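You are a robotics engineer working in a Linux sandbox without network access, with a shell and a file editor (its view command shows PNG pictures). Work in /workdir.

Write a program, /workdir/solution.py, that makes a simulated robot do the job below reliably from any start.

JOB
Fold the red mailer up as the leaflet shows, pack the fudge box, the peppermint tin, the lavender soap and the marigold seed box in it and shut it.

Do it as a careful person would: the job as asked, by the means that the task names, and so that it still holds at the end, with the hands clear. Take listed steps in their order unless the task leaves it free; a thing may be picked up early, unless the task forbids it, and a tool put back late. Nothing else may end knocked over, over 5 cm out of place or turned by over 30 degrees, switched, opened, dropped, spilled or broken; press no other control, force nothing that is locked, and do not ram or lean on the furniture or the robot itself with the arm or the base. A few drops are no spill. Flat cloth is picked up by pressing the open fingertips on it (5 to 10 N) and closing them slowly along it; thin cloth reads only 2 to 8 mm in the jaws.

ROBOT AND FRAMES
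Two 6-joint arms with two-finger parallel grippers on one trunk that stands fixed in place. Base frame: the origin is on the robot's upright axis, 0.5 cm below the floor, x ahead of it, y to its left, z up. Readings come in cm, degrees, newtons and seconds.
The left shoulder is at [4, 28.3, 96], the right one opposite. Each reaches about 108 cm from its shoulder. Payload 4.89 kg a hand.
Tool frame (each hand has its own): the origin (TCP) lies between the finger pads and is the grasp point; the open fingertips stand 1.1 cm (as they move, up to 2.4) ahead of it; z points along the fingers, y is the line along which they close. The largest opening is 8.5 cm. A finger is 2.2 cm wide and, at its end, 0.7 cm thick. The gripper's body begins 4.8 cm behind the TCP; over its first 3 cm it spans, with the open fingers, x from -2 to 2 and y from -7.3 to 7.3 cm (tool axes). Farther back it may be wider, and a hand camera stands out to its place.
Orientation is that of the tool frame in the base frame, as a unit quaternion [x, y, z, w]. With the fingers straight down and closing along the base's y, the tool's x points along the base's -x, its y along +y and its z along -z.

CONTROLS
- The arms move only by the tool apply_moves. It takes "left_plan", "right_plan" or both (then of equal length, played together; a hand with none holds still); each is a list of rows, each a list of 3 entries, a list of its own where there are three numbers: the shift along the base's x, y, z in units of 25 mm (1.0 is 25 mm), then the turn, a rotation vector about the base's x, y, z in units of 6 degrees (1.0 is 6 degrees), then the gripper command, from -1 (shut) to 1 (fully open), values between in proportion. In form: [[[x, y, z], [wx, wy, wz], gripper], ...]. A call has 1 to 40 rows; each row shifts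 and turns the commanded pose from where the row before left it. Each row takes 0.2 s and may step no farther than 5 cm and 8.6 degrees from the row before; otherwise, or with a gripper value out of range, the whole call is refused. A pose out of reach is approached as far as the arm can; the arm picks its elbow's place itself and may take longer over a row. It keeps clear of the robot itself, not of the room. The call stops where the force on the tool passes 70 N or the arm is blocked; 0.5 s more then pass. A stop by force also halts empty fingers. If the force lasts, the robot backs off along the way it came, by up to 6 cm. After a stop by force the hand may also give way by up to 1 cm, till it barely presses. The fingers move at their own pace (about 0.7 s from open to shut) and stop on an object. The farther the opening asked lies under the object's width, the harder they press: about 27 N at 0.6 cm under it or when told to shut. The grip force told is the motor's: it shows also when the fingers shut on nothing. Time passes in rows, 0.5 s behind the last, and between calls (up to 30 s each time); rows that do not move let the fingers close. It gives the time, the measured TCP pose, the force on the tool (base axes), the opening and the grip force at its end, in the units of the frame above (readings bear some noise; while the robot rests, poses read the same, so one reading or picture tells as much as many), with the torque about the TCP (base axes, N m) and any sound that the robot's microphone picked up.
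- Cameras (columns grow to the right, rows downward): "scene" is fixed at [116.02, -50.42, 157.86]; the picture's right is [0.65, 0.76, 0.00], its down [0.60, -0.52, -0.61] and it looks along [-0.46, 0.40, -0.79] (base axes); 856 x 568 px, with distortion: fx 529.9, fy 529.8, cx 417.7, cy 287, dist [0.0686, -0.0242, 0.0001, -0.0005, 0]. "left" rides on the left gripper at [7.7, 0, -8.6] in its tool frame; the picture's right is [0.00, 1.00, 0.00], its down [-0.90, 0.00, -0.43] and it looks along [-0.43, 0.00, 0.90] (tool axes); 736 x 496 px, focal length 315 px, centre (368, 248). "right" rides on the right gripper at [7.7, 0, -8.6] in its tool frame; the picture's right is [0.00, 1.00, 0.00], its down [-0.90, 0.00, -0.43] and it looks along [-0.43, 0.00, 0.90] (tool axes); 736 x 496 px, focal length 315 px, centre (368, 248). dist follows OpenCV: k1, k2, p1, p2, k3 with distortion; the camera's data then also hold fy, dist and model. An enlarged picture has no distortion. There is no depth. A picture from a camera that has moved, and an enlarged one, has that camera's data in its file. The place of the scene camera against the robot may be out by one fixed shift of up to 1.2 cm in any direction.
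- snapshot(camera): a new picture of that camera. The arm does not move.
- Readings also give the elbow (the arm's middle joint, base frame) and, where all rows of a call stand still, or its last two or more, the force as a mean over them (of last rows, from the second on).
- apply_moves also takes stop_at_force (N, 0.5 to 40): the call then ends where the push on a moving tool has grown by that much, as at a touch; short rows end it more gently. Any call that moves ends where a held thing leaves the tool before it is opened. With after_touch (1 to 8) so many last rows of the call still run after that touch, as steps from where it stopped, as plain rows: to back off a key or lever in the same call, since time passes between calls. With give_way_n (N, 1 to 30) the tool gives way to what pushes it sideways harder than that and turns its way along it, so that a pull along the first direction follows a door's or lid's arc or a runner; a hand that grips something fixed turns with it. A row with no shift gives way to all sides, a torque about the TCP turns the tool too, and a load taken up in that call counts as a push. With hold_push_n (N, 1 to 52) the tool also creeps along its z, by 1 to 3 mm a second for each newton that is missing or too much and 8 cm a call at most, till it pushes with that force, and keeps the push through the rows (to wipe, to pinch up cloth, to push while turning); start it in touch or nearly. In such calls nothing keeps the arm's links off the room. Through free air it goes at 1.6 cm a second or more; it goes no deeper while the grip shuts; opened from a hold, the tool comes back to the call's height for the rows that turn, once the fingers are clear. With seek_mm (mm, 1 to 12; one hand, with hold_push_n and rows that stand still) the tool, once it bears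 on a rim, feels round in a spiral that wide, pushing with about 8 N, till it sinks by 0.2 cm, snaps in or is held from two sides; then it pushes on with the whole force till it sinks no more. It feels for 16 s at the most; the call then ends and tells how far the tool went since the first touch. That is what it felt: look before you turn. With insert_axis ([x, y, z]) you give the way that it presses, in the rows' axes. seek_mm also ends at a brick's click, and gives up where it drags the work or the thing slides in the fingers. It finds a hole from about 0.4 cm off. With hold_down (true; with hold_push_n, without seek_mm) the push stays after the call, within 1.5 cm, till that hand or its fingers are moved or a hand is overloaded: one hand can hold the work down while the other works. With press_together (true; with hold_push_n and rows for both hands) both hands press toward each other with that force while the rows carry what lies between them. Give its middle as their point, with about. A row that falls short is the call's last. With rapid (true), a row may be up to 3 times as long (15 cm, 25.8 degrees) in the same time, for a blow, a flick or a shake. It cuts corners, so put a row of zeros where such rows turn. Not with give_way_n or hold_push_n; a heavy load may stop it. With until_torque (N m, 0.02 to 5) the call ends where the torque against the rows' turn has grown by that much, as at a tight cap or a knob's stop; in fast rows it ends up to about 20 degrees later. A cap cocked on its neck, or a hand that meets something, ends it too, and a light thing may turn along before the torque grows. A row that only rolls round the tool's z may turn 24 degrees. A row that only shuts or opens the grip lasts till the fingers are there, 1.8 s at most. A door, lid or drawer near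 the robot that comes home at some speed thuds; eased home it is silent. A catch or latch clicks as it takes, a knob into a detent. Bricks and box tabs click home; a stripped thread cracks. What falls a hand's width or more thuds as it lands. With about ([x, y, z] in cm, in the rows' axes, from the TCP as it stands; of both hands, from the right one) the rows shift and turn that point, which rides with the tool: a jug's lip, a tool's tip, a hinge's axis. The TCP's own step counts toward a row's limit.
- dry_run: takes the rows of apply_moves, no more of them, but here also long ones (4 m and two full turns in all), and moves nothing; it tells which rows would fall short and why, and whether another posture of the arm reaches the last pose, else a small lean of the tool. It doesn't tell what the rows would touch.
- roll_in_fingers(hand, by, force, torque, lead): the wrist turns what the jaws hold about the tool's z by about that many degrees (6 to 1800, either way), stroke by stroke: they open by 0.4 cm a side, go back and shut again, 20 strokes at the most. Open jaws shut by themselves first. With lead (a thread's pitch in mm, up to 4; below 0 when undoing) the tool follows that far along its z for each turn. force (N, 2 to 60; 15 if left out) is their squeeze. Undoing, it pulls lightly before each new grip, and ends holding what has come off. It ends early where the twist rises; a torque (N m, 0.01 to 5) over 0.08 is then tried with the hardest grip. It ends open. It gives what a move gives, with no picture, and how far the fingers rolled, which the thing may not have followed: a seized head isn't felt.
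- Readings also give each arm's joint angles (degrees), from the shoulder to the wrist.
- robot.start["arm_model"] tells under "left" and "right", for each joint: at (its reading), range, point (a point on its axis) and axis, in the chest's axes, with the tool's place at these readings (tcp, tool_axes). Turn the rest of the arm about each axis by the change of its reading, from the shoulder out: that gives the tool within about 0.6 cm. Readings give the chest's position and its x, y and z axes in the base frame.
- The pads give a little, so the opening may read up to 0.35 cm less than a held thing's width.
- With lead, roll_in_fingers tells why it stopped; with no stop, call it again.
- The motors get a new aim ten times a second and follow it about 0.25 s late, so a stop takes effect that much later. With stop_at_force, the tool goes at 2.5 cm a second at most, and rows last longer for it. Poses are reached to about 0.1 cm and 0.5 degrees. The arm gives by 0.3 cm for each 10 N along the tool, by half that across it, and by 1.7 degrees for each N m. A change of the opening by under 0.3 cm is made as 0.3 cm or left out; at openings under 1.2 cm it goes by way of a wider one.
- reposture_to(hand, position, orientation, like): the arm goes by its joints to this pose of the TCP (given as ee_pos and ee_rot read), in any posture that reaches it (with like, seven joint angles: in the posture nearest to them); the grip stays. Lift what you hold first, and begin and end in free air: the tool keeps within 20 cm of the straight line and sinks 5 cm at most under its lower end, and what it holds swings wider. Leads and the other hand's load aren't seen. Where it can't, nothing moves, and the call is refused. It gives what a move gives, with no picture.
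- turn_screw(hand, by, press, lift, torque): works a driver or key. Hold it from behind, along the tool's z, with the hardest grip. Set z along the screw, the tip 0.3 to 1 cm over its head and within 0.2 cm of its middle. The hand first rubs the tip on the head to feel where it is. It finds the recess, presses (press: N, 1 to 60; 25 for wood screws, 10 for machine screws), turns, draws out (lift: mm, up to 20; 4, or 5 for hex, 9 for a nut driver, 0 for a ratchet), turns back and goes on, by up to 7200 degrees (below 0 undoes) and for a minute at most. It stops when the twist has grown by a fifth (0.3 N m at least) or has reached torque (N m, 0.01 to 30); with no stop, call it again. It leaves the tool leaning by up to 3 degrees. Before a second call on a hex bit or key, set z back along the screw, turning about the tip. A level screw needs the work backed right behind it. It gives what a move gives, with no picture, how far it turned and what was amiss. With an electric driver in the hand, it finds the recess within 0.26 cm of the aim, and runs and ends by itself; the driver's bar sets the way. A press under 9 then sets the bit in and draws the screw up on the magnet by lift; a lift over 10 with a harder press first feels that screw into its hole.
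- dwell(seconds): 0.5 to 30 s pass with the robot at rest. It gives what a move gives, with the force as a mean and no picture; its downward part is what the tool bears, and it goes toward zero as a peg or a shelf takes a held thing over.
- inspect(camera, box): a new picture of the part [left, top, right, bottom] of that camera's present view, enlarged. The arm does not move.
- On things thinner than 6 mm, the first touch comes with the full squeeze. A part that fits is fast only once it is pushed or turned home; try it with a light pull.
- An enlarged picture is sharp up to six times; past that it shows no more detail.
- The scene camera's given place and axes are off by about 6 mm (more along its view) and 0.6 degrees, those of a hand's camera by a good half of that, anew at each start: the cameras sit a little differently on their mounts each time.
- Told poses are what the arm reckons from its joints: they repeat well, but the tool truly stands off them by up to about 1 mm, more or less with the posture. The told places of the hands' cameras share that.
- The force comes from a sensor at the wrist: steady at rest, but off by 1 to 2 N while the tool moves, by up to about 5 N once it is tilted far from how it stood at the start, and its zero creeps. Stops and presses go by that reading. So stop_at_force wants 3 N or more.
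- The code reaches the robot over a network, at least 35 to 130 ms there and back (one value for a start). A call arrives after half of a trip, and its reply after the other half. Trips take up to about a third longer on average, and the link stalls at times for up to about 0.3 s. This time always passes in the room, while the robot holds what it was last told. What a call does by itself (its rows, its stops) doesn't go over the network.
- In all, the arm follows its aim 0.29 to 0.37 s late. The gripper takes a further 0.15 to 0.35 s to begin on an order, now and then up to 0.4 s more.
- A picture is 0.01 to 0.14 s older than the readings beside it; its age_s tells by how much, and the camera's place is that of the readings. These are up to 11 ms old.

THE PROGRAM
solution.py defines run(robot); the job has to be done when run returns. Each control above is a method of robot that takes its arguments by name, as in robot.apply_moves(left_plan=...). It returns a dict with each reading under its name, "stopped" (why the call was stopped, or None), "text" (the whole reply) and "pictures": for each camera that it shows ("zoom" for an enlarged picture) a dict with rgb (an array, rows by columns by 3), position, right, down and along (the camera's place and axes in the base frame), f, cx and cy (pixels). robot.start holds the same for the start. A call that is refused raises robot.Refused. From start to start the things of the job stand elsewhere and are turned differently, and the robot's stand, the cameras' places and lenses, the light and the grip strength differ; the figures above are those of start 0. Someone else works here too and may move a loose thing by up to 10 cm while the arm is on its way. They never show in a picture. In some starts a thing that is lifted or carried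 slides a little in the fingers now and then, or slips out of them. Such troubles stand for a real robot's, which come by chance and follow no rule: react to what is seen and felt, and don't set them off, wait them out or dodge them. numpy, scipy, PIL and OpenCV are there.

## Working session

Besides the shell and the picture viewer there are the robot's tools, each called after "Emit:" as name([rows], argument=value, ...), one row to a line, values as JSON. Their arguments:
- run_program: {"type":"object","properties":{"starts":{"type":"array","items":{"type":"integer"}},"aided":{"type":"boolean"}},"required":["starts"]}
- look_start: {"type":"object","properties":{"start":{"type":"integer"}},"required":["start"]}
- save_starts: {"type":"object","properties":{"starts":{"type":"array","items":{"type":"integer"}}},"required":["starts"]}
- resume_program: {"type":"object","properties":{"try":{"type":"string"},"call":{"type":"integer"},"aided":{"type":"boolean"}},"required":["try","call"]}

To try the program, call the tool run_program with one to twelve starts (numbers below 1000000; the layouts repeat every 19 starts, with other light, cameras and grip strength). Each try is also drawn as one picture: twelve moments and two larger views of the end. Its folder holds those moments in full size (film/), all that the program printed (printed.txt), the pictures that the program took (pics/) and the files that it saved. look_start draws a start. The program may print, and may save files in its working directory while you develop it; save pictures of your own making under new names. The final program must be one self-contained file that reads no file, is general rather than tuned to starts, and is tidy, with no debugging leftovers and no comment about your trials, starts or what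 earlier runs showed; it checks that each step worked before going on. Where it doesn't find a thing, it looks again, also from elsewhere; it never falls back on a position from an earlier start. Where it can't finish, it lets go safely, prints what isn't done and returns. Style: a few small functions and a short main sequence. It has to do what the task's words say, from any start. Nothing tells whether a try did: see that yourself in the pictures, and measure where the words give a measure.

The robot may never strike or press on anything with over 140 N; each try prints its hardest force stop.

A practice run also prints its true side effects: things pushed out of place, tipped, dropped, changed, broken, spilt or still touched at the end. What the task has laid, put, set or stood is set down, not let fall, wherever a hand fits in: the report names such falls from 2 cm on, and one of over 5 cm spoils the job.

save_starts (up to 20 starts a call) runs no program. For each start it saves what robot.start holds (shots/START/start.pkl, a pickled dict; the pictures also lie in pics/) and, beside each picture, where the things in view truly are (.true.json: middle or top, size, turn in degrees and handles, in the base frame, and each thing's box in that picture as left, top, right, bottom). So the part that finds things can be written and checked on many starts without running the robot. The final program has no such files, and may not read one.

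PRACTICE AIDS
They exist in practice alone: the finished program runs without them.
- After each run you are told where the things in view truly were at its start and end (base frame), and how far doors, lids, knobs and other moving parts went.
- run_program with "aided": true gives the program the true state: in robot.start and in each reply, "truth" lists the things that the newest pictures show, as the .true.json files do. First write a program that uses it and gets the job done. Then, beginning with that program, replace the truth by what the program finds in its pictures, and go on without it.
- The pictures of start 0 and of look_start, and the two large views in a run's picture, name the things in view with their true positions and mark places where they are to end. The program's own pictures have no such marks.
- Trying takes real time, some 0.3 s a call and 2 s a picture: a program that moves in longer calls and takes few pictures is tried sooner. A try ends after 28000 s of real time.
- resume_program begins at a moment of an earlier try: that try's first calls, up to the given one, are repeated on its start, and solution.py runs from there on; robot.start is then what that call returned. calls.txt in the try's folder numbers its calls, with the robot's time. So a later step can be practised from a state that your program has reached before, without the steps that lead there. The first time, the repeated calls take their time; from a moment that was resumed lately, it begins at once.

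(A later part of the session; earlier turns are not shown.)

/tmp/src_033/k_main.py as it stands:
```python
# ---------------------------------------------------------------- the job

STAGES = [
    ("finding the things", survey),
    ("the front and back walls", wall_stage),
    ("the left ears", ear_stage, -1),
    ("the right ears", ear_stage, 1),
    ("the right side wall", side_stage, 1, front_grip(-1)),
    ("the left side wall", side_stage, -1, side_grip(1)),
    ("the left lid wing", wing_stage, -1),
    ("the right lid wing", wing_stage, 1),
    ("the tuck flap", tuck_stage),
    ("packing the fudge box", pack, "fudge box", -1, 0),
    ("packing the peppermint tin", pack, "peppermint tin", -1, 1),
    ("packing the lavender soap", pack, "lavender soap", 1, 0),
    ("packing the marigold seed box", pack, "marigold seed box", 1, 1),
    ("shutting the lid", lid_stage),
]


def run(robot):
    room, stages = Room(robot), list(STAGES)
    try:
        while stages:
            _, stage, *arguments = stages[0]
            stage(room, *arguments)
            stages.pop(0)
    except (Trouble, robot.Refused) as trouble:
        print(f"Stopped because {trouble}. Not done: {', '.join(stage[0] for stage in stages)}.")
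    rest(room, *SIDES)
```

```bash
cd /workdir; cat src/j_fold.py; cat src/k_main.py
```

```text
# ---------------------------------------------------------------- stages of the folding

def measure(room, expected):
    """Note the angles of creases as the pictures show them."""
    if expected:
        mailer, views = room.mailer, room.look()
        mailer.angles.update(expected)
        locate(room, views)
        for name in expected:
            mailer.angles[name] = fold_angle(views, mailer, name, room.leaflet)


def work(side, hold, *strokes):
    """An entry for Needs.work, with only those poses that differ clearly."""
    poses = Rehearsal(side, *strokes).poses
    distinct = {(*np.round(pose.backed(24).p / 3), *np.round(4 * pose.R[:, 0])): pose for pose in poses}
    return side, list(distinct.values()), hold


def front_stage(room):
    angle = room.mailer.angles.get("front", 0)
    needs = min((Needs([work(s, floor_press(-s), fold_front)], (vec(0, 12),), (vec(3.5 * s, -13),)) for s in SIDES),
                key=lambda needs: best_place(room, needs)[0])
    if angle < 12:
        room.work_spot = best_place(room, back_needs(-1))[1].origin
        push_blank(room, needs)
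        calibrate(room)
    s, _, press = needs.work[0]
    room.hand(-s).press(press)
    fold_front(room.hand(s), angle)
    room.mailer.angles.update({("front ear", k): EARS_BENT_OUT for k in SIDES})
    room.hand(-s).release()


def back_needs(s):
    tilts = [floor_tilt(s, angle) for angle in (0, 35, 70)]
    return Needs([(-s, [back_press(-s), side_press(-s)], tilts[0]), (s, tilts, back_press(-s)),
                  (-s, [back_press(-s).raised(14)], tilts[1]), work(s, side_press(-s), fold_back)],
                 (vec(-18 * s, 0), vec(0, 14)))


def crease_back(room, hand, holder):
    """Start the back crease by tilting the floor up, so that the lid comes off the table."""
    s = hand.side
    hand.go(floor_tilt(s, 0).raised(0.1))
    holder.press(back_press(-s))
    hand.go(*(floor_tilt(s, angle) for angle in np.linspace(0, 70, 9)))
    hand.wait(2)
    hand.go(*(floor_tilt(s, angle) for angle in np.linspace(70, 36, 5)))
    holder.release()
    holder.go(back_press(-s).raised(14))
    hand.go(*(floor_tilt(s, angle) for angle in np.linspace(36, 0, 5)))
    hand.expect(1)
    measure(room, {"back": 33})
    if room.mailer.angles["back"] < 18:
        raise Trouble("the back crease did not give")


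def back_stage(room):
    mailer = room.mailer
    s = min(SIDES, key=lambda s: best_place(room, back_needs(s))[0])
    hand, holder = hold_at(room, back_needs(s)), room.hand(-s)
    if mailer.angles.get("back", 0) < 40:
        crease_back(room, hand, holder)
    holder.press(side_press(-s))
    hand.unpinch()
    for peak in (157, 163):
        fold_back(hand, mailer.angles["back"], peak)
        mailer.angles.update({("back ear", k): EARS_BENT_OUT for k in SIDES})
        rest(room, s)
        measure(room, {"back": 90})
        if not 18 <= mailer.angles["back"] < 87:
            break
    holder.release()


def ear_stage(room, s):
    strokes = [partial(fold_ear, end=end) for end, name in ((1, "back ear"), (-1, "front ear"))
               if room.mailer.angles[name, s] < 66] or [right_back]
    holder = hold_at(room, Needs([work(s, front_grip(-s), *strokes)]))
    for stroke in strokes:
        stroke(room.hand(s))
    holder.unpinch()


def raise_stage(room, s):
    holder = hold_at(room, Needs([work(s, front_grip(-s), raise_side)], pried=(vec(23 * s, 0),)))
    raise_side(room.hand(s), room.mailer.angles.get(("outer", s), 0))
    holder.unpinch()


def roll_stage(room, s):
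    hand, angles = room.hand(s), room.mailer.angles
    rolled = {"back": 90, **{(name, s): 90 for name in ("outer", "top", "inner", "front ear", "back ear")}}
    if ("inner", s) in angles:
        measure(room, {("outer", s): 51})
        angles.update(rolled if angles["outer", s] > 75 else {})
    grip, strokes = (side_grip(-s), []) if ("inner", -s) in angles else (front_grip(-s), [right_back])
    holder = hold_at(room, Needs([work(s, grip, *strokes, roll_side, seat_tabs)]))
    if strokes:
        right_back(hand)
        angles["back"] = 88
    try:
        roll_side(hand)
        angles.update(rolled)
        seat_tabs(hand)
        if room.rig.clicks < 2:
            seat_tabs(hand, (9.1, 8.75))
        if room.rig.clicks < 2:
            raise Trouble("the tabs did not click home")
    except Trouble:
        # A side that is not locked mostly springs open and stays bent like a hook.
        angles.update({("outer", s): 51, ("top", s): 45, ("inner", s): 45})
        raise
    room.rig.clicks = 0
    holder.unpinch()


def wing_stage(room, s):
    holder = hold_at(room, Needs([work(s, side_grip(-s), fold_wing)]))
    fold_wing(room.hand(s))
    holder.unpinch()


def lid_stage(room, stroke):
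    """Work on the lid, at a place where the mailer can be packed as well."""
    packing = [pose for s in SIDES for pose in way_in(Good("any", vec(0, 0)), s)]
    needs = Needs([(1, packing[:1], side_grip(-1)), work(1, top_press(-1), fold_tuck, close_lid),
                   (1, packing, None), (-1, packing, None)], (vec(0, -10),))
    if not lies_at(room.mailer, best_place(room, needs)[1]):
        hold_at(room, needs).unpinch()
    room.hand(-1).press(top_press(-1))
    stroke(room.hand(1))
    room.hand(-1).release()


def shut(room):
    angles = room.mailer.angles
    if angles.get("lid", 90) < 15:  # An earlier try did not get the wings in.
        for s in SIDES:
            wing_stage(room, s)
    lid_stage(room, partial(close_lid, angle=angles.get("lid", 0)))


# ---------------------------------------------------------------- the job

def stages():
    """Title, action and, for each crease that is checked after it, the usual and the least angle."""
    walls = {"back": (87, 60), "front": (87, 57)}
    yield "finding the things", survey, {}
    yield "the front wall", front_stage, {"front": (90, 66)}
    yield "the back wall", back_stage, walls
    for s in (-1, 1):
        ears = {("back ear", s): (84, 57), ("front ear", s): (84, 57)}
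        yield f"the {NAME[s]} ears", partial(ear_stage, s=s), {**ears, **walls}
    for s in SIDES:
        yield f"raising the {NAME[s]} side", partial(raise_stage, s=s), {("outer", s): (48, 36)}
    for s in SIDES:
        yield f"locking the {NAME[s]} side", partial(roll_stage, s=s), {}
    for s in SIDES:
        yield f"the {NAME[s]} lid wing", partial(wing_stage, s=s), {("wing", s): (90, 69)}
    yield "the tuck flap", partial(lid_stage, stroke=fold_tuck), {"tuck": (45, 24)}
    for name, s in zip(GOODS, (-1, -1, 1, 1)):
        yield f"packing the {name}", partial(pack, name=name, s=s), {}
    yield "shutting the lid", shut, {"tuck": (90, 0), "lid": (90, 81)}


def let_go(room):
    """Put back what a hand carries, and take the hands off the mailer."""
    if load := room.rig.load:
        set_down(room, load.good, [load.grasp.raised(1.5), load.grasp])
    for hand in sorted((room.hand(side, WORLD) for side in SIDES), key=lambda hand: hand.grip):
        if hand.aim.p[2] < 105:
            pose = hand.measured.opened(min(OPEN, hand.measured.w + 2))
            hand.go(pose)
            with suppress(Trouble):
                hand.go(pose.backed(6), step=2)
    rest(room)


def carry_out(room, action, folds):
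    """Do a stage, and do it again if it did not work; gives what was wrong at the last try, if anything."""
    wrong = None
    for _ in range(4):
        try:
            if wrong:
                let_go(room)
                measure(room, {name: room.mailer.angles.get(name, 0) for name in folds})
            action(room)
            rest(room)
            measure(room, {name: usual for name, (usual, _) in folds.items()})
            if all(room.mailer.angles[name] >= least for name, (_, least) in folds.items()):
                return None
            wrong = "a fold did not stay"
        except (Trouble, room.rig.robot.Refused) as trouble:
            wrong = trouble
    return wrong


def run(robot):
    room, todo = Room(robot), list(stages())
    for done, (_, action, folds) in enumerate(todo):
        if wrong := carry_out(room, action, folds):
            print(f"Stopped because {wrong}. Not done: {', '.join(title for title, _, _ in todo[done:])}.")
            with suppress(Trouble, robot.Refused):
                let_go(room)
            return
```

```bash
cd /workdir; cat src/g_poses.py
```

```text
# ---------------------------------------------------------------- poses on the mailer

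def flat_press(point, camera, lean, w):
    """The edges of both open fingertips on the flat card."""
    return tip(point + CARD * Z, tool(camera, lean * camera), w, edge=camera)


def floor_press(s):
    return flat_press(vec(-3.5 * s, 3.5), Y, 25, 6)


def back_press(s):
    return flat_press(vec(5 * s, 10.8), s * X, 25, 5)


def side_press(s):
    return flat_press(vec(17.5 * s, 0), s * X, 25, 7.5)


def front_grip(s):
    return tip(vec(4.2 * s, -HALF_DEPTH, 3.6), tool(s * X, 12 * s * X))


def side_grip(s):
    return tip(vec(9 * s, -3, 3.5), tool(-Y, -15 * Y))


def top_press(s, x=9.0, y=-3.7):
    """The open jaws astride the top edge of a finished side wall."""
    return tip(vec(x * s, y, WALL_TOP + 0.05), tool(-Y, 52 * s * X), 1.4, finger=-s * X)


class Flap(NamedTuple):
    """A panel that is pushed up from below at its free edge, by a hand with this camera side and lean."""
    hinge: np.ndarray
    outward: np.ndarray
    length: float
    camera: np.ndarray
    lean: float

    def point(self, angle, radius):
        """A point of the underside when the flap stands at an angle."""
        fold = rot(np.cross(self.outward, Z), angle)
        return self.hinge + CARD / 2 * Z + fold @ (radius * self.outward - CARD / 2 * Z)

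    def corner(self, point, finger=1, yaw=0.0, roll=0.0, lean=0.0, depth=0.0):
        """The outer corner of one fingertip at a point, or `depth` past it."""
        along = np.cross(Z, self.outward)
        R = rot(along, lean) @ rot(Z, yaw) @ rot(self.outward, roll) @ tool(self.camera)
        return tip(point + 1.35 * finger * along + depth * R[:, 2], R, 1.3, -self.outward, finger * along, 0.7)

    def push(self, angle, depth=2.0):
        """The fingers behind the flap, overlapping it by `depth`."""
        if angle < 90 - self.lean:
            return self.corner(self.point(angle, self.length), lean=self.lean, depth=depth)
        return self.corner(self.point(angle, self.length - depth), lean=self.lean)


def front_flap(s):
    return Flap(vec(3.5 * s, -HALF_DEPTH), -Y, 6.25, -Y, 25)


def back_flap(s):
    return Flap(vec(3.5 * s, HALF_DEPTH), Y, 22.8, -Y, 12)


def side_flap(s):
    return Flap(vec(HALF_WIDTH * s, 0), s * X, 12.82, s * X, 20)


def floor_tilt(s, angle):
    """Pinching the front wall, with the floor tilted up about the back crease."""
    pose = tip(vec(4.5 * s, -HALF_DEPTH, 3.4), tool(s * X)).swung(vec(0, -HALF_DEPTH, CARD / 2), X, 2 + 0.4 * angle)
    return pose.swung(vec(0, HALF_DEPTH, CARD / 2), -X, angle)


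def from_side(s, x, y, z=3.0, turn=0.0):
    """The shut fingertips at a point, coming low from one side."""
    return tip(vec(s * x, y, z), rot(Z, -s * turn) @ tool(-Y, 50 * s * X))


def ear_push(s, end, angle):
    """The fingertips behind the front (end -1) or back (end +1) ear."""
    radius = np.interp(angle, [-58, -30, 15], [6.1, 4.4, 4])
    turn = np.interp(angle, [0, 135], [0, 30]) if end > 0 else 0
    return from_side(s, 9 + radius * cos(angle), end * (5.83 - radius * sin(angle)), 2.6, turn)


def astride_side(s, x, z, w, lean=0.0):
    """The jaws astride a side wall, with the inner fingertip at x and z."""
    return tip(vec(s * x, -0.3, z), tool(-Y, s * lean * X), w, finger=-s * X)


def behind_side(s, angle, radius):
    x, z = HALF_WIDTH + 1.2 + radius * cos(angle), max(CARD / 2 + radius * sin(angle), 4.1)
    return astride_side(s, x, z, 4.3, np.interp(angle, [20, 65], [35, 15]))


def inner_push(s, slant):
    """The inner fingertip on a side's inner half, always at one spot, as it would curl up if it slid."""
    x, z = 8.55 - 3.9 * sin(slant), 6.5 - 3.9 * cos(slant)
    return astride_side(s, x, z, max(10.1 - x, 3.4), np.interp(slant, [30, 90], [0, 20]))


def beside_wing(s, x, y, z=12.3):
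    return tip(vec(s * x, y, z), tool(s * X, 55 * s * X), 5.5)


def wing_push(s, angle, back=7.5):
    """The front finger folds a wing while the other one, at y = back, stays behind the lid."""
    point = vec(s * WING_HINGE, HALF_DEPTH, 12.3) + rot(Z, -s * angle) @ vec(3.7 * s, CARD / 2)
    w = min(back - point[1], 6) if angle > 80 else 5.5
    return tip(point, tool(s * X, 55 * s * X), w, edge=Z, finger=-Y)


def on_lid(angle, radius, lift=0.0):
    """A point on the lid, which stands upright at angle 0 and is shut at 90."""
    return LID_HINGE + rot(X, angle) @ vec(0, lift, radius)


def tuck_pinch(angle):
    crease = on_lid(0, LID_LENGTH) + 2 * X
    return tip(crease + 2 * Z, tool(X)).swung(crease, X, angle)


def lid_cup(lid, tuck):
    """One finger on the tuck flap and one behind the lid, which hold them at these angles."""
    front = on_lid(lid, LID_LENGTH) + rot(X, lid + tuck) @ vec(0, CARD / 2, 3)
    span = on_lid(lid, LID_LENGTH - 3, CARD / 2) - front
    return tip(front, tool(X, min(20, -bearing(span[1:])) * Y), norm(span), finger=-Y)


def lid_press(lid, w=6.5):
    return tip(on_lid(lid, 8, CARD / 2), tool(X, -20 * Y), w, finger=Y)


# ---------------------------------------------------------------- strokes of the working hand

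def pry(hand, flap, squeeze):
    """Lift a flat flap by the friction of one fingertip on its edge, and slip the other one under it."""
    def at_edge(out, z, finger=1, yaw=13, roll=0):
        return flap.corner(flap.point(0, flap.length + out) + z * Z, finger, yaw, roll)

    hand.approach(at_edge(1.2, 6))
    hand.go(at_edge(1, 1))
    lag, force = hand.lag, hand.force
    # Where the flap juts out over the table's edge, nothing is felt and the fingers start lower.
    for depth in (0.25, 0.55, 0.85):
        hand.go(at_edge(0.8, -depth), step=0.4)
        if (hand.force - force)[2] > 1.5:
            break
    flap = flap._replace(hinge=flap.hinge + ((hand.lag - lag)[2] - depth) * Z)
    hand.go(at_edge(0.8, -0.03), at_edge(-0.4, -0.03), step=0.3)
    flap = flap._replace(hinge=flap.hinge + ((hand.lag - lag) @ flap.outward - 0.4) * flap.outward)
    hand.go(at_edge(-squeeze, -0.03), at_edge(-squeeze, 0.62, roll=14.3), step=0.6, turn=5)
    radius = flap.length - squeeze
    under = [flap.corner(flap.point(np.degrees(np.arcsin(z / radius)), radius), -1, -13 * (1 - part), 14.3 * (1 - part),
                         flap.lean * part, 0.55) for z, part in ((1, 0.3), (1.6, 0.7), (2.2, 1))]
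    hand.go(at_edge(-squeeze, 0.62, 1, 0, 14.3), at_edge(-squeeze, -0.03, -1, -13, 14.3), *under, step=0.6, turn=5)
    flap = flap._replace(hinge=flap.hinge * [1, 1, 0])
    hand.go(*(flap.corner(flap.point(angle, radius), lean=flap.lean, depth=0.55)
              for angle in range(10, 46, 5) if radius * sin(angle) > 2.4), step=2.5)
    return flap


def get_under(hand, flap, angle, squeeze=0.3):
    """Bring the fingers under a flap that stands at an angle, and raise it to 45 degrees at least."""
    if angle < 12:
        return pry(hand, flap, squeeze)
    start = np.clip(angle - 18, 12, 55)
    hand.approach(flap.push(start, 0).shifted(2 * flap.outward))
    hand.go(*(flap.push(each, 1) for each in np.linspace(start, max(start, 45), 4)))
    return flap


def fold_front(hand, angle=0):
    """Fold the front wall so far over that it springs back upright."""
    flap = get_under(hand, front_flap(hand.side), angle)
    hand.go(flap.push(55, 1.2), *(flap.push(each, 1.6) for each in (70, 85, 100, 115, 128, 141)), step=1.5)
    hand.bear(flap.push(154, 1.5))
    hand.go(*(flap.push(each, 1.6) for each in (140, 120, 100, 80, 66)), flap.push(55, -5), step=2)


def fold_back(hand, angle=30, peak=157):
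    """Fold the back wall, with the lid as its lever, so far over that it springs back upright."""
    flap = get_under(hand, back_flap(hand.side), angle)
    hand.go(*map(flap.push, range(60, 111, 10)), step=4)
    hand.go(flap.push(120, 5), flap.push(130, 9), flap.push(134, 14), flap.push(136, 17.8), step=3)
    hand.bear(flap.push(peak, 17.8))
    hand.go(flap.push(130, 17), flap.push(115, 9), *map(flap.push, (100, 90, 80, 70)), flap.push(70, -4), step=4)


def fold_ear(hand, end):
    s = hand.side
    gate, behind = from_side(s, 17, 0), ear_push(s, end, -58)
    hand.approach(gate.raised(2))
    hand.go(behind.shifted(4 * s * X), behind)
    hand.go(*(ear_push(s, end, angle) for angle in (-30, -5, 15, 35, 55, 75, 90, 105, 120, 140)), step=1.6)
    hand.wait(4)
    hand.go(*(ear_push(s, end, angle) for angle in (120, 105, 90, 75, 60, 45)), gate.raised(2), step=2)


def right_back(hand):
    """Nudge the back wall by its lid, from behind and from the front, till it stands just short of upright."""
    s, gate = hand.side, from_side(hand.side, 17, 0, 15)
    hand.approach(gate)
    hand.go(from_side(s, 17, 15.5, 15), from_side(s, 7.3, 15.5, 14))
    hand.go(from_side(s, 7.3, 9, 11.7), from_side(s, 7.3, 5.85, 11.7), step=1.5)
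    hand.wait(2)
    hand.go(from_side(s, 7.3, 10, 11.7), from_side(s, 17, 10, 15), gate, from_side(s, 7.3, 1.5, 11.7))
    hand.go(from_side(s, 7.3, 4.85, 11.7), step=0.7)
    hand.go(from_side(s, 7.3, 1.5, 11.7), gate.raised(3))


def raise_side(hand, angle=0):
    """Set a side's foot crease, so that its flap stands slanting."""
    flap = get_under(hand, side_flap(hand.side), angle, 0.22)
    hand.go(flap.push(55, 1), flap.push(65, 1.6), flap.push(75), flap.push(92), step=2)
    hand.wait(2)
    hand.go(*map(flap.push, (75, 60, 45, 35)), flap.push(35, -3), step=3)


def roll_side(hand):
    """Push a side upright, roll its inner half down over the ears and squeeze the two halves together."""
    s = hand.side
    hand.approach(behind_side(s, 22, 15))
    hand.go(behind_side(s, 20, 11.7), *(behind_side(s, angle, 11) for angle in (35, 50, 65, 80, 90)), step=2)
    # The first of the two top creases is set at a short lever, so that the second one later drives the tabs down.
    opening = np.linspace((10.5, 11.1, 4.3, 15), (8.4, 10.3, 7.5, 35), 9)
    over = ((x, z, 7.5, 35) for x, z in ((9, 8), (8.2, 7.4), (7.9, 6.85), (7.9, 6.2)))
    hand.go(*(astride_side(s, *at) for at in (*opening, *over)), step=0.5)
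    hand.wait(4)
    hand.go(astride_side(s, 8.2, 7.4, 7.5, 35), astride_side(s, 5.15, 8.4, 5.5, 35), step=0.7)
    if hand.go(*(inner_push(s, slant) for slant in range(90, 19, -10)), step=0.5, stop_at_force=30):
        raise Trouble("the side's inner half caught on something")
    together = ((6.4, 1.5, 3.4), (6.4, 0.6, 3.4), (7.5, 0.6, 2.1), (8.3, 0.85, 1.25), (9, 0.95, 0))
    hand.go(*(astride_side(s, *at) for at in together), step=0.3)
    hand.expect(3, patience=40)
    hand.wait(4)
    hand.go(astride_side(s, 7.5, 1.5, 3))
    hand.go(astride_side(s, 7.5, 9, 3))


def seat_tabs(hand, spots=(8.85, 8.6)):
    hand.approach(top_press(hand.side, spots[0], 0).raised(2.5))
    for x in spots:
        pose = top_press(hand.side, x, 0)
        hand.go(pose.raised(1), pose.raised(-1.3), step=0.7)
        hand.go(pose.raised(1), step=0.8)
    hand.go(pose.raised(4))


def fold_wing(hand):
    s = hand.side
    hand.approach(beside_wing(s, 17, 0))
    hand.go(beside_wing(s, 17, 11.5), beside_wing(s, 12, 11.5, 11.4))
    hand.go(*(wing_push(s, angle) for angle in (-15, 0, 20, 45, 70, 90)), step=1.2)
    hand.go(wing_push(s, 110, 7.3), wing_push(s, 125, 6.3), wing_push(s, 164, 5.85), step=0.6)
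    hand.wait(3)
    hand.go(wing_push(s, 125, 6.5), wing_push(s, 105, 7.3), wing_push(s, 85), wing_push(s, 60), beside_wing(s, 17, 3),
            step=1.2)


def fold_tuck(hand):
    hand.approach(tuck_pinch(0).backed(5).opened(7))
    hand.go(tuck_pinch(0).opened(7))
    hand.go(tuck_pinch(0))
    hand.go(*map(tuck_pinch, np.linspace(0, 82, 13)))
    hand.wait(3)
    hand.go(*map(tuck_pinch, np.linspace(82, 48, 7)))
    hand.go(tuck_pinch(48).opened(3))
    hand.go(tuck_pinch(48).opened(3).backed(5))


def close_lid(hand, angle=0):
    """Lower the lid with its tuck flap bent in behind the front wall, and press it home."""
    angle = min(angle, 45)
    hand.approach(lid_cup(angle - 8, 40).raised(5))
    hand.go(lid_cup(angle - 8, 40), lid_cup(angle, 52))
    if hand.go(*(lid_cup(lid, 65) for lid in np.linspace(angle, 50, 6)[1:]), step=0.5, stop_at_force=16):
        raise Trouble("a wing of the lid caught on a wall")
    hand.go(*(lid_cup(51, tuck) for tuck in (75, 85, 95, 105, 115, 122)), step=0.7, turn=4)
    hand.go(lid_cup(61, 120), lid_cup(68, 113), step=0.7, turn=4)
    for lid, w in ((73, 3.9), (75, 4.7), (77, 5.6), (79, 6.5)):  # Opened at once, the jaws would let the lid rise.
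        hand.go(lid_press(lid, w), turn=4)
    if hand.go(lid_press(86), step=0.5, stop_at_force=18):
        raise Trouble("the tuck flap caught on the front wall")
    hand.go(lid_press(94), step=0.5)
    hand.wait(3)
    hand.go(lid_press(90).raised(1), step=0.3)
    hand.go(lid_press(90).raised(10))


class Rehearsal:
    """Stands in for a hand, and notes the poses of strokes without moving."""
    lag = force = np.zeros(3)

    def __init__(self, side, *strokes):
        self.side, self.poses = side, []
        for stroke in strokes:
            stroke(self)

    def go(self, *path, **_):
        self.poses += path

    approach = bear = go

    def wait(self, *_, **__):
        pass

    expect = wait
```

```bash
cd /workdir; cat my/tr.sh; cat my/lg.sh; sh my/lg.sh 78 122 | tail -30; sh my/tr.sh 78 122 640 722 | cut -c1-220
```

```text
# tr.sh RUN START FROM TO
awk -v a=$3 -v b=$4 '$1>=a && $1<=b' /workdir/runs/$(printf %03d $1)_start$2/trace.txt | sed 's/  */ /g; s/\[ /[/g; s/ \]/]/g; s/_stage//; s/hold_at\///; s/approach\/travel/appr/; s/wait\/wait/wait/; s/[lr]\[[-0-9. ]* [34][0-9]\.[0-9]*\] F\[[-0-9 ]*\] w8\.[0-9]* //g; s/^\([0-9]*\) [a-z_\/]*\/\([a-z_]*\/[a-z_]*\) /\1 \2 /'
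for d in /workdir/runs/$(printf %03d $1)_start${2:-*}; do echo "== $(basename $d)"; sed 's/  */ /g; s/\[ /[/g; s/_stage//; s/hold_at\///' $d/log.txt; done
 loc 684 p126 measure 0.3 n327 e[1 1 0] 0 
 meas 684 p126 tuck:6 lid:63 | 
#16 shutting the lid call 684 t=1265
 place 13 [55.1 -1.3] -37
 loc 689 p129 lid/press 0.2 n252 e[1 0 0] -0 
 loc 696 p132 lid/close_lid 0.1 n139 e[0 -1 0] 0 
 loc 717 p135 measure 0.1 n339 e[1 1 0] -0 tf=50
 meas 717 p135 tuck:3 lid:63 | 
 loc 720 p138 measure 0.0 n334 e[1 1 0] -0 
 meas 720 p138 tuck:18 lid:63 | 
#16 shutting the lid call 720 t=1324
 place 13 [55.2 -1.2] -37
 loc 725 p141 lid/press 0.1 n253 e[1 0 0] -1 
 loc 732 p144 lid/close_lid 0.1 n150 e[1 -1 0] -1 
 MOVED 735 shut/lid/close_lid/see fudge box [0.1 1. 0. ]
 MOVED 735 shut/lid/close_lid/see peppermint tin [0.1 1. 0. ]
 MOVED 735 shut/lid/close_lid/see marigold seed box [0.4 1.5 0. ]
 MOVED 753 measure/look/see lavender soap [0.5 1.5 0. ]
 loc 753 p147 measure 2.1 n342 e[1 1 0] -1 tf=44
 meas 753 p147 tuck:3 lid:63 | 
 loc 756 p150 measure 0.0 n338 e[1 1 0] -1 
 meas 756 p150 tuck:6 lid:63 | 
#16 shutting the lid call 756 t=1381
 place 13 [55.5 -0.1] -30
 loc 761 p153 lid/press 0.1 n274 e[1 0 0] -1 
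 loc 768 p156 lid/close_lid 0.1 n145 e[1 -1 0] 0 
 loc 789 p159 measure 0.3 n345 e[1 1 0] -0 tf=48
 meas 789 p159 tuck:0 lid:63 | 
PRINT Stopped because a fold did not stay. Not done: shutting the lid.
END 789 t=1441 bw=91 fw=91 lbe=90 lfe=90 liw=88 llw=92 low=90 lwt=91 l=54 rbe=90 rfe=90 riw=87 rlw=93 row=90 rwt=92 tf=48
640 pack/set_down r[2.7 -0.2 5.6] F[1 -1 -1] w4.11 g6 e[0 0 0] 1 
641 pack/set_down r[2.7 -0.2 5.6] F[1 -1 -2] w5.17 e[0 0 0] 1 
642 pack/set_down r[2.7 -0.3 8.6] F[0 -1 -1] w5.17 e[0 0 0] 1 
643 pack/set_down r[2.8 -9.4 13.6] F[0 0 -1] w5.17 e[0 0 0] 1 
644 lies_inside/travel r[0. -1.3 14.1] F[0 -2 0] w8.51 e[0 0 0] 1 
645 travel/wait r[0. -1.3 14.1] F[1 -2 0] w8.51 e[0 0 0] 1 
647 rest/travel e[0 0 0] 1 
648 travel/wait e[0 0 0] 1 
649 press/appr l[-11.4 -3.7 11.7] F[1 -3 -2] w1.36 e[0 0 0] 1 
650 appr/wait l[-11.4 -3.7 11.7] F[1 -3 -2] w1.36 e[0 0 0] 1 
654 lid/press l[-11.4 -3.7 8.8] F[1 -3 -2] w1.36 e[1 -1 0] 1 
655 lid/press l[-11.4 -3.7 7.1] F[0 -3 18] w1.47 g8 e[1 -1 0] 1 
656 close_lid/appr l[-11.4 -3.7 7.1] F[1 -4 17] w1.47 g8 r[-0. 9.1 25.8] F[2 0 0] w5.72 e[1 -1 0] 1 
657 appr/wait l[-11.4 -3.7 7.1] F[0 -4 18] w1.47 g8 r[-0. 9.1 25.8] F[2 0 0] w5.72 e[1 -1 0] 1 
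661 lid/close_lid l[-11.4 -3.6 7.1] F[1 -3 17] w1.47 g8 r[0. 6.7 20.3] F[1 0 0] w5.43 e[1 -1 0] 1 
662 lid/close_lid l[-11.4 -3.6 7.1] F[1 -3 17] w1.47 g8 r[-0. -2.6 14.2] F[1 -1 2] w5.17 g1 e[1 -1 0] 1 l=51 tf=59
663 lid/close_lid l[-11.4 -3.5 7.1] F[0 0 18] w1.47 g8 r[0. -2.8 13.3] F[2 -5 4] w3.19 g2 e[-6 13 0] 8 l=57 tf=92
664 lid/close_lid l[-11.4 -3.5 7.1] F[0 0 17] w1.47 g8 r[0.1 -4.5 10.6] F[3 -4 2] w3.61 g1 e[-7 13 0] 9 l=73 tf=78
665 lid/close_lid l[-11.4 -3.5 7.1] F[0 -1 17] w1.47 g8 r[0. -4.5 10.4] F[2 -2 1] w3.92 e[-7 13 0] 9 tf=60
666 lid/close_lid l[-11.4 -3.6 7.1] F[0 -1 17] w1.47 g8 r[0. -5. 9.9] F[1 -1 0] w4.73 e[-6 13 0] 9 l=75 tf=53
667 lid/close_lid l[-11.4 -3.6 7.1] F[1 -2 17] w1.47 g8 r[-0. -5.4 9.4] F[1 -1 2] w5.63 g1 e[-6 13 0] 9 tf=50
668 lid/close_lid l[-11.4 -3.6 7.1] F[1 -2 17] w1.47 g8 r[0.1 -5.8 8.7] F[1 0 1] w6.56 g2 e[-6 13 0] 8 l=78
669 lid/close_lid l[-11.4 -3.6 7.1] F[0 -2 18] w1.47 g8 r[0.1 -5.9 7.7] F[1 -2 2] w6.51 e[-6 13 0] 8 l=84
670 lid/close_lid l[-11.4 -3.6 7.1] F[1 -1 17] w1.47 g8 r[0.1 -5.9 7.2] F[-1 -2 14] w6.6 g6 e[-6 13 0] 8 l=87 tf=36
671 close_lid/wait l[-11.4 -3.6 7.1] F[1 -1 17] w1.47 g8 r[0.1 -5.9 7.2] F[0 -2 14] w6.6 g6 e[-6 13 0] 9 
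672 lid/close_lid l[-11.4 -3.6 7.1] F[1 -2 17] w1.47 g7 r[0. -6. 8.2] F[1 -1 0] w6.51 g1 e[-6 13 0] 9 l=82 tf=39
673 lid/close_lid l[-11.4 -3.6 7.1] F[1 -1 17] w1.47 g8 r[0.1 -6. 17.2] F[1 -1 0] w6.51 e[-6 13 0] 9 l=53 tf=44
674 lid/release l[-11.4 -3.7 10.3] F[1 -3 -3] w2.0 r[0.1 -5.9 17.1] F[1 -1 0] w6.51 e[-6 13 0] 9 
675 rest/travel l[-11.4 -3.7 10.3] F[1 -3 -3] w2.0 e[-6 13 0] 9 
676 travel/wait l[-11.4 -3.6 10.3] F[2 -4 -3] w2.0 e[-6 13 0] 9 
677 rest/travel e[-6 13 0] 9 
678 travel/wait e[-6 13 0] 9 
685 press/appr l[-11.4 -3.6 11.5] F[0 -2 -2] w1.36 e[1 1 0] 0 
686 appr/wait l[-11.4 -3.7 11.5] F[0 -3 -2] w1.36 e[1 1 0] 0 
690 lid/press l[-11.4 -3.8 8.8] F[0 -2 -2] w1.36 e[1 0 0] -0 
691 lid/press l[-11.4 -3.7 7.1] F[0 -3 18] w1.47 g8 e[1 0 0] -0 
692 close_lid/appr l[-11.4 -3.7 7.1] F[0 -4 17] w1.47 g8 r[-0.1 -0.6 21.9] F[1 -1 0] w5.72 e[1 0 0] -0 
693 appr/wait l[-11.4 -3.7 7.1] F[0 -3 18] w1.47 g8 r[-0.1 -0.6 21.9] F[1 0 0] w5.72 e[1 0 0] -0 
697 lid/close_lid l[-11.4 -3.9 7.1] F[0 -3 17] w1.47 g8 r[0. -1.8 15.1] F[2 0 0] w5.43 e[0 -1 0] 0 
698 lid/close_lid l[-11.4 -3.9 7.1] F[0 -3 18] w1.47 g8 r[0. -2.6 14.1] F[1 0 0] w5.13 e[0 -1 0] 0 
699 lid/close_lid l[-11.4 -3.8 7.1] F[0 -1 18] w1.47 g8 r[0. -2.7 13.2] F[1 -1 0] w3.19 e[0 1 0] 0 l=69 tf=48
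700 lid/close_lid l[-11.4 -3.8 7.1] F[0 -2 17] w1.47 g8 r[0.1 -4.4 10.5] F[0 -2 1] w3.61 e[0 1 0] 0 l=85
701 lid/close_lid l[-11.4 -3.8 7.1] F[0 -2 17] w1.47 g8 r[0. -4.5 10.5] F[1 -2 0] w3.92 e[0 1 0] 0 l=82
702 lid/close_lid l[-11.4 -3.8 7.1] F[0 -1 18] w1.47 g8 r[0. -4.9 10.] F[0 -1 2] w4.73 e[0 1 0] 0 
703 lid/close_lid l[-11.4 -3.8 7.1] F[0 -2 18] w1.47 g8 r[0. -5.4 9.4] F[0 -1 1] w5.61 e[0 1 0] 0 
704 lid/close_lid l[-11.4 -3.8 7.1] F[0 -2 18] w1.47 g8 r[0. -5.8 8.8] F[1 -1 0] w6.51 e[0 1 0] 0 l=79
705 lid/close_lid l[-11.4 -3.8 7.1] F[0 -2 18] w1.47 g8 r[0. -5.9 7.8] F[1 -1 2] w6.51 g1 e[0 1 0] 0 l=83
706 lid/close_lid l[-11.4 -3.8 7.1] F[0 -2 17] w1.47 g9 r[0. -5.9 7.2] F[0 -3 13] w6.56 g4 e[0 1 0] 0 l=87 tf=42
707 close_lid/wait l[-11.4 -3.8 7.1] F[0 -2 18] w1.47 g8 r[0. -5.9 7.2] F[0 -3 13] w6.56 g5 e[0 1 0] 0 
708 lid/close_lid l[-11.4 -3.8 7.1] F[0 -2 18] w1.47 g8 r[0.1 -5.9 8.2] F[0 -3 0] w6.51 e[0 1 0] 0 l=81 tf=49
709 lid/close_lid l[-11.4 -3.8 7.1] F[0 -1 17] w1.47 g8 r[-0. -5.9 17.2] F[0 -1 0] w6.51 e[0 1 0] 0 l=54
710 lid/release l[-11.4 -3.9 10.4] F[0 -4 -3] w2.05 r[0. -5.9 17.2] F[0 -1 0] w6.51 e[0 1 0] 0 
711 rest/travel l[-11.4 -3.9 10.3] F[0 -3 -3] w2.05 e[0 1 0] 0 
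712 travel/wait l[-11.4 -3.9 10.3] F[0 -4 -3] w2.05 e[0 1 0] 0 
713 rest/travel e[0 1 0] 0 
714 travel/wait e[0 1 0] 0 
721 press/appr l[-11.4 -3.8 11.7] F[0 -3 -2] w1.36 e[1 1 0] -0 
722 appr/wait l[-11.4 -3.8 11.7] F[0 -2 -1] w1.36 e[1 1 0] -0 
```

```bash
cd /workdir; sh my/lg.sh 78 131 | grep -n -A12 '#16' | head -30; sh my/tr.sh 78 131 700 725 | cut -c1-200; for s in 116 118 120 124 127 128 129 130 132 134; do grep -h 'close_lid' runs/078_start$s/trace.txt | sed 's/  */ /g; s/\[ /[/g' | sed -n '5p;6p' | cut -d' ' -f3- ; done
```

```text
93:#16 shutting the lid call 697 t=1320
94- place 12 [56.9 -3.7] -51
95- loc 702 p115 lid/press 0.0 n384 e[-1 -1 0] -0 
96- loc 709 p118 lid/close_lid 0.1 n264 e[0 -1 0] -1 
97- MOVED 712 shut/lid/close_lid/see peppermint tin [0.2 2.1 0. ]
98- MOVED 712 shut/lid/close_lid/see marigold seed box [1.4 3.1 -0.4]
99- MOVED 715 shut/lid/close_lid/see marigold seed box [-0.1 -0.4 0. ]
100- MOVED 723 shut/lid/release/see peppermint tin [-0.1 -0.5 0. ]
101- MOVED 723 shut/lid/release/see marigold seed box [-0.2 -0.4 0. ]
102- MOVED 730 measure/look/see fudge box [0.2 1.5 0. ]
103- loc 730 p121 measure 3.3 n346 e[-2 1 0] 0 l=53 tf=35
104- meas 730 p121 tuck:90 lid:54 | 
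105- loc 733 p124 measure 0.3 n340 e[-1 1 0] -1 
--
107:#16 shutting the lid call 733 t=1381
108- place 14 [57.5 -2.1] -41
109- MOVED 737 shut/lid/press/approach/locate/look/see lavender soap [1.1 2.3 -0.3]
110- loc 738 p127 lid/press 0.1 n309 e[-1 0 0] -1 
111- loc 745 p130 lid/close_lid 0.1 n194 e[0 -1 0] -1 
112- STOP 757 shut/lid/close_lid stopped in row 5 (right hand): the held thing left the tool;
113- loc 767 p133 measure 0.2 n338 e[0 0 0] -1 tf=44
114- meas 767 p133 tuck:0 lid:60 | 
115- loc 770 p136 measure 0.0 n335 e[0 0 0] -1 
116- meas 770 p136 tuck:21 lid:60 | 
117:#16 shutting the lid call 770 t=1445
118- place 14 [57.5 -2. ] -41
119- loc 775 p139 lid/press 0.1 n303 e[0 -1 0] -1 
120- loc 782 p142 lid/close_lid 0.1 n198 e[0 -1 0] 0 
121- loc 803 p145 measure 0.2 n338 e[-1 1 0] -1 
122- meas 803 p145 tuck:0 lid:60 | 
703 lid/press l[-11.4 -3.7 8.8] F[0 0 3] w1.44 e[-1 -1 0] -0 
704 lid/press l[-11.3 -3.7 7.2] F[0 -1 27] w1.63 g10 e[-1 -1 0] -0 
705 close_lid/appr l[-11.3 -3.7 7.2] F[0 -1 27] w1.63 g10 r[0.1 9. 25.8] F[1 0 0] w5.72 e[-1 -1 0] -0 
706 appr/wait l[-11.3 -3.7 7.2] F[0 -1 27] w1.63 g10 r[0.1 9. 25.9] F[1 0 0] w5.72 e[-1 -1 0] -0 
710 lid/close_lid l[-11.3 -3.7 7.2] F[0 -1 27] w1.63 g10 r[-0.1 6.7 20.4] F[0 1 0] w5.72 e[0 -1 0] -1 
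711 lid/close_lid l[-11.3 -3.7 7.2] F[0 -1 27] w1.63 g10 r[0. -2.6 14.2] F[0 -1 2] w5.24 g2 e[0 -1 0] -1 l=51 tf=58
712 lid/close_lid l[-11.3 -3.5 7.3] F[-1 2 26] w1.67 g20 r[0. -2.8 13.3] F[0 -4 2] w3.15 g2 e[-12 20 0] 12 lwt=95 l=60 tf=75
713 lid/close_lid l[-11.3 -3.5 7.3] F[-1 2 26] w1.67 g19 r[0.1 -4.4 10.6] F[0 -2 1] w3.55 g1 e[-12 20 0] 12 l=75 tf=62
714 lid/close_lid l[-11.3 -3.5 7.3] F[-1 1 26] w1.63 g18 r[0. -4.5 10.5] F[0 0 0] w3.88 e[-12 19 0] 12 tf=50
715 lid/close_lid l[-11.3 -3.6 7.3] F[-1 2 28] w1.6 g12 r[0. -4.9 9.9] F[-1 0 1] w4.67 e[-10 18 0] 11 tf=46
716 lid/close_lid l[-11.3 -3.6 7.3] F[-1 1 28] w1.6 g11 r[0. -5.3 9.4] F[0 0 1] w5.6 g1 e[-10 18 0] 11 l=77
717 lid/close_lid l[-11.3 -3.6 7.2] F[-1 1 28] w1.6 g12 r[-0. -5.8 8.7] F[-1 1 1] w6.52 g1 e[-10 16 0] 11 llw=99
718 lid/close_lid l[-11.3 -3.6 7.2] F[-1 1 28] w1.56 g11 r[0. -5.9 7.9] F[-1 -1 5] w6.52 g1 e[-10 16 0] 11 llw=108 l=84
719 lid/close_lid l[-11.3 -3.6 7.2] F[0 1 28] w1.56 g11 r[0. -5.8 7.3] F[-1 -2 12] w6.59 g6 e[-10 16 0] 11 llw=96 l=87 tf=33
720 close_lid/wait l[-11.3 -3.6 7.2] F[0 1 28] w1.56 g12 r[0. -5.8 7.2] F[-2 -2 13] w6.59 g5 e[-10 16 0] 11 
721 lid/close_lid l[-11.3 -3.6 7.2] F[0 1 28] w1.56 g11 r[-0. -5.9 8.2] F[-1 0 -1] w6.48 e[-10 16 0] 11 
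722 lid/close_lid l[-11.3 -3.6 7.2] F[0 1 28] w1.56 g11 r[-0. -5.9 17.2] F[-1 0 -1] w6.48 e[-10 16 0] 11 
723 lid/release l[-11.3 -3.6 10.3] F[0 0 2] w1.99 r[-0. -5.9 17.2] F[0 0 -1] w6.48 e[-9 15 0] 9 l=53 tf=35
724 rest/travel l[-11.3 -3.6 10.3] F[0 0 2] w1.99 e[-9 15 0] 9 
725 travel/wait l[-11.3 -3.6 10.3] F[0 0 2] w1.99 e[-9 15 0] 9 
l[-11.3 -3.6 7.2] F[-1 2 23] w1.66 g10 r[0. -2.9 13.4] F[2 -5 4] w3.24 g2 e[1 0 0] -0 l=54 tf=114
l[-11.3 -3.6 7.2] F[0 2 23] w1.69 g10 r[0. -4.6 10.6] F[1 -3 2] w3.56 g1 e[1 0 0] -0 l=71 tf=106
l[-11.4 -3.6 7.2] F[0 1 23] w1.76 g10 r[0. -2.9 13.4] F[0 -4 4] w3.24 g2 e[0 -1 0] -0 l=54 tf=116
l[-11.4 -3.6 7.2] F[0 1 23] w1.76 g10 r[-0. -4.6 10.6] F[1 -1 1] w3.56 g1 e[0 -1 0] -0 l=68 tf=108
l[-11.4 -3.5 7.3] F[-2 2 24] w1.48 g10 r[0.1 -2.8 13.3] F[-1 -4 3] w3.25 g2 e[1 0 0] -0 l=52 tf=114
l[-11.4 -3.5 7.3] F[-2 1 24] w1.48 g10 r[0.1 -4.5 10.6] F[0 -3 3] w3.64 g4 e[1 0 0] -0 l=66 tf=108
l[-11.4 -3.5 7.2] F[-1 3 28] w1.63 g12 r[-0.1 -2.9 13.4] F[1 -3 4] w3.2 g2 e[0 -1 0] -0 l=52 tf=116
l[-11.4 -3.5 7.2] F[0 3 28] w1.63 g12 r[-0.1 -4.5 10.6] F[0 0 2] w4.52 g2 e[0 -1 0] -0 l=64 tf=104
l[-11.4 -3.6 7.2] F[1 -1 25] w1.64 g10 r[0. -2.8 13.3] F[0 -4 2] w3.24 g2 e[0 -1 0] -1 bw=89 tf=117
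l[-11.4 -3.6 7.2] F[1 -1 25] w1.64 g9 r[0. -4.4 10.6] F[-1 -2 2] w3.68 g4 e[0 -1 0] -1 l=66 tf=111
l[-11.4 -3.6 7.3] F[-2 -1 29] w1.56 g11 r[0.1 -2.8 13.4] F[2 -6 4] w3.2 g2 e[0 1 1] 0 bw=88 l=54 tf=113
l[-11.4 -3.6 7.3] F[-2 -1 29] w1.56 g11 r[0.1 -4.5 10.6] F[3 -5 3] w3.67 g2 e[0 1 1] 0 l=67 tf=106
l[-11.4 -3.6 7.3] F[2 2 27] w1.52 g10 r[-0.1 -2.9 13.3] F[2 -4 5] w3.15 g2 e[1 -1 1] -0 tf=118
l[-11.4 -3.6 7.3] F[2 2 26] w1.52 g10 r[-0.1 -4.6 10.5] F[0 -3 5] w3.63 g3 e[1 -1 1] -0 l=66 tf=110
l[-11.3 -3.7 7.3] F[-1 -1 24] w1.51 g10 r[0. -2.9 13.3] F[0 -5 4] w3.19 g2 e[0 0 1] -0 bw=88 l=55 tf=117
l[-11.3 -3.7 7.3] F[-1 -1 25] w1.51 g10 r[0. -4.5 10.6] F[-1 -2 4] w3.67 g4 e[0 0 1] -0 l=66 tf=110
l[-11.4 -3.6 7.3] F[-2 3 26] w1.63 g11 r[-0.1 -2.9 13.3] F[0 -2 4] w3.26 g2 e[-1 -1 1] 1 tf=119
l[-11.4 -3.6 7.3] F[-2 3 27] w1.63 g12 r[-0.1 -4.4 10.6] F[0 2 2] w3.66 g3 e[-1 -1 1] 1 l=67 tf=111
l[-11.3 -3.7 7.4] F[-1 0 25] w1.51 g11 r[0.1 -2.9 13.3] F[1 -4 8] w3.19 g2 e[-1 0 0] -0 bw=88 l=55 tf=116
l[-11.3 -3.7 7.4] F[-1 -1 25] w1.51 g10 r[0. -4.6 10.6] F[0 -1 7] w3.59 g2 e[-1 0 0] -0 l=72 tf=106
```

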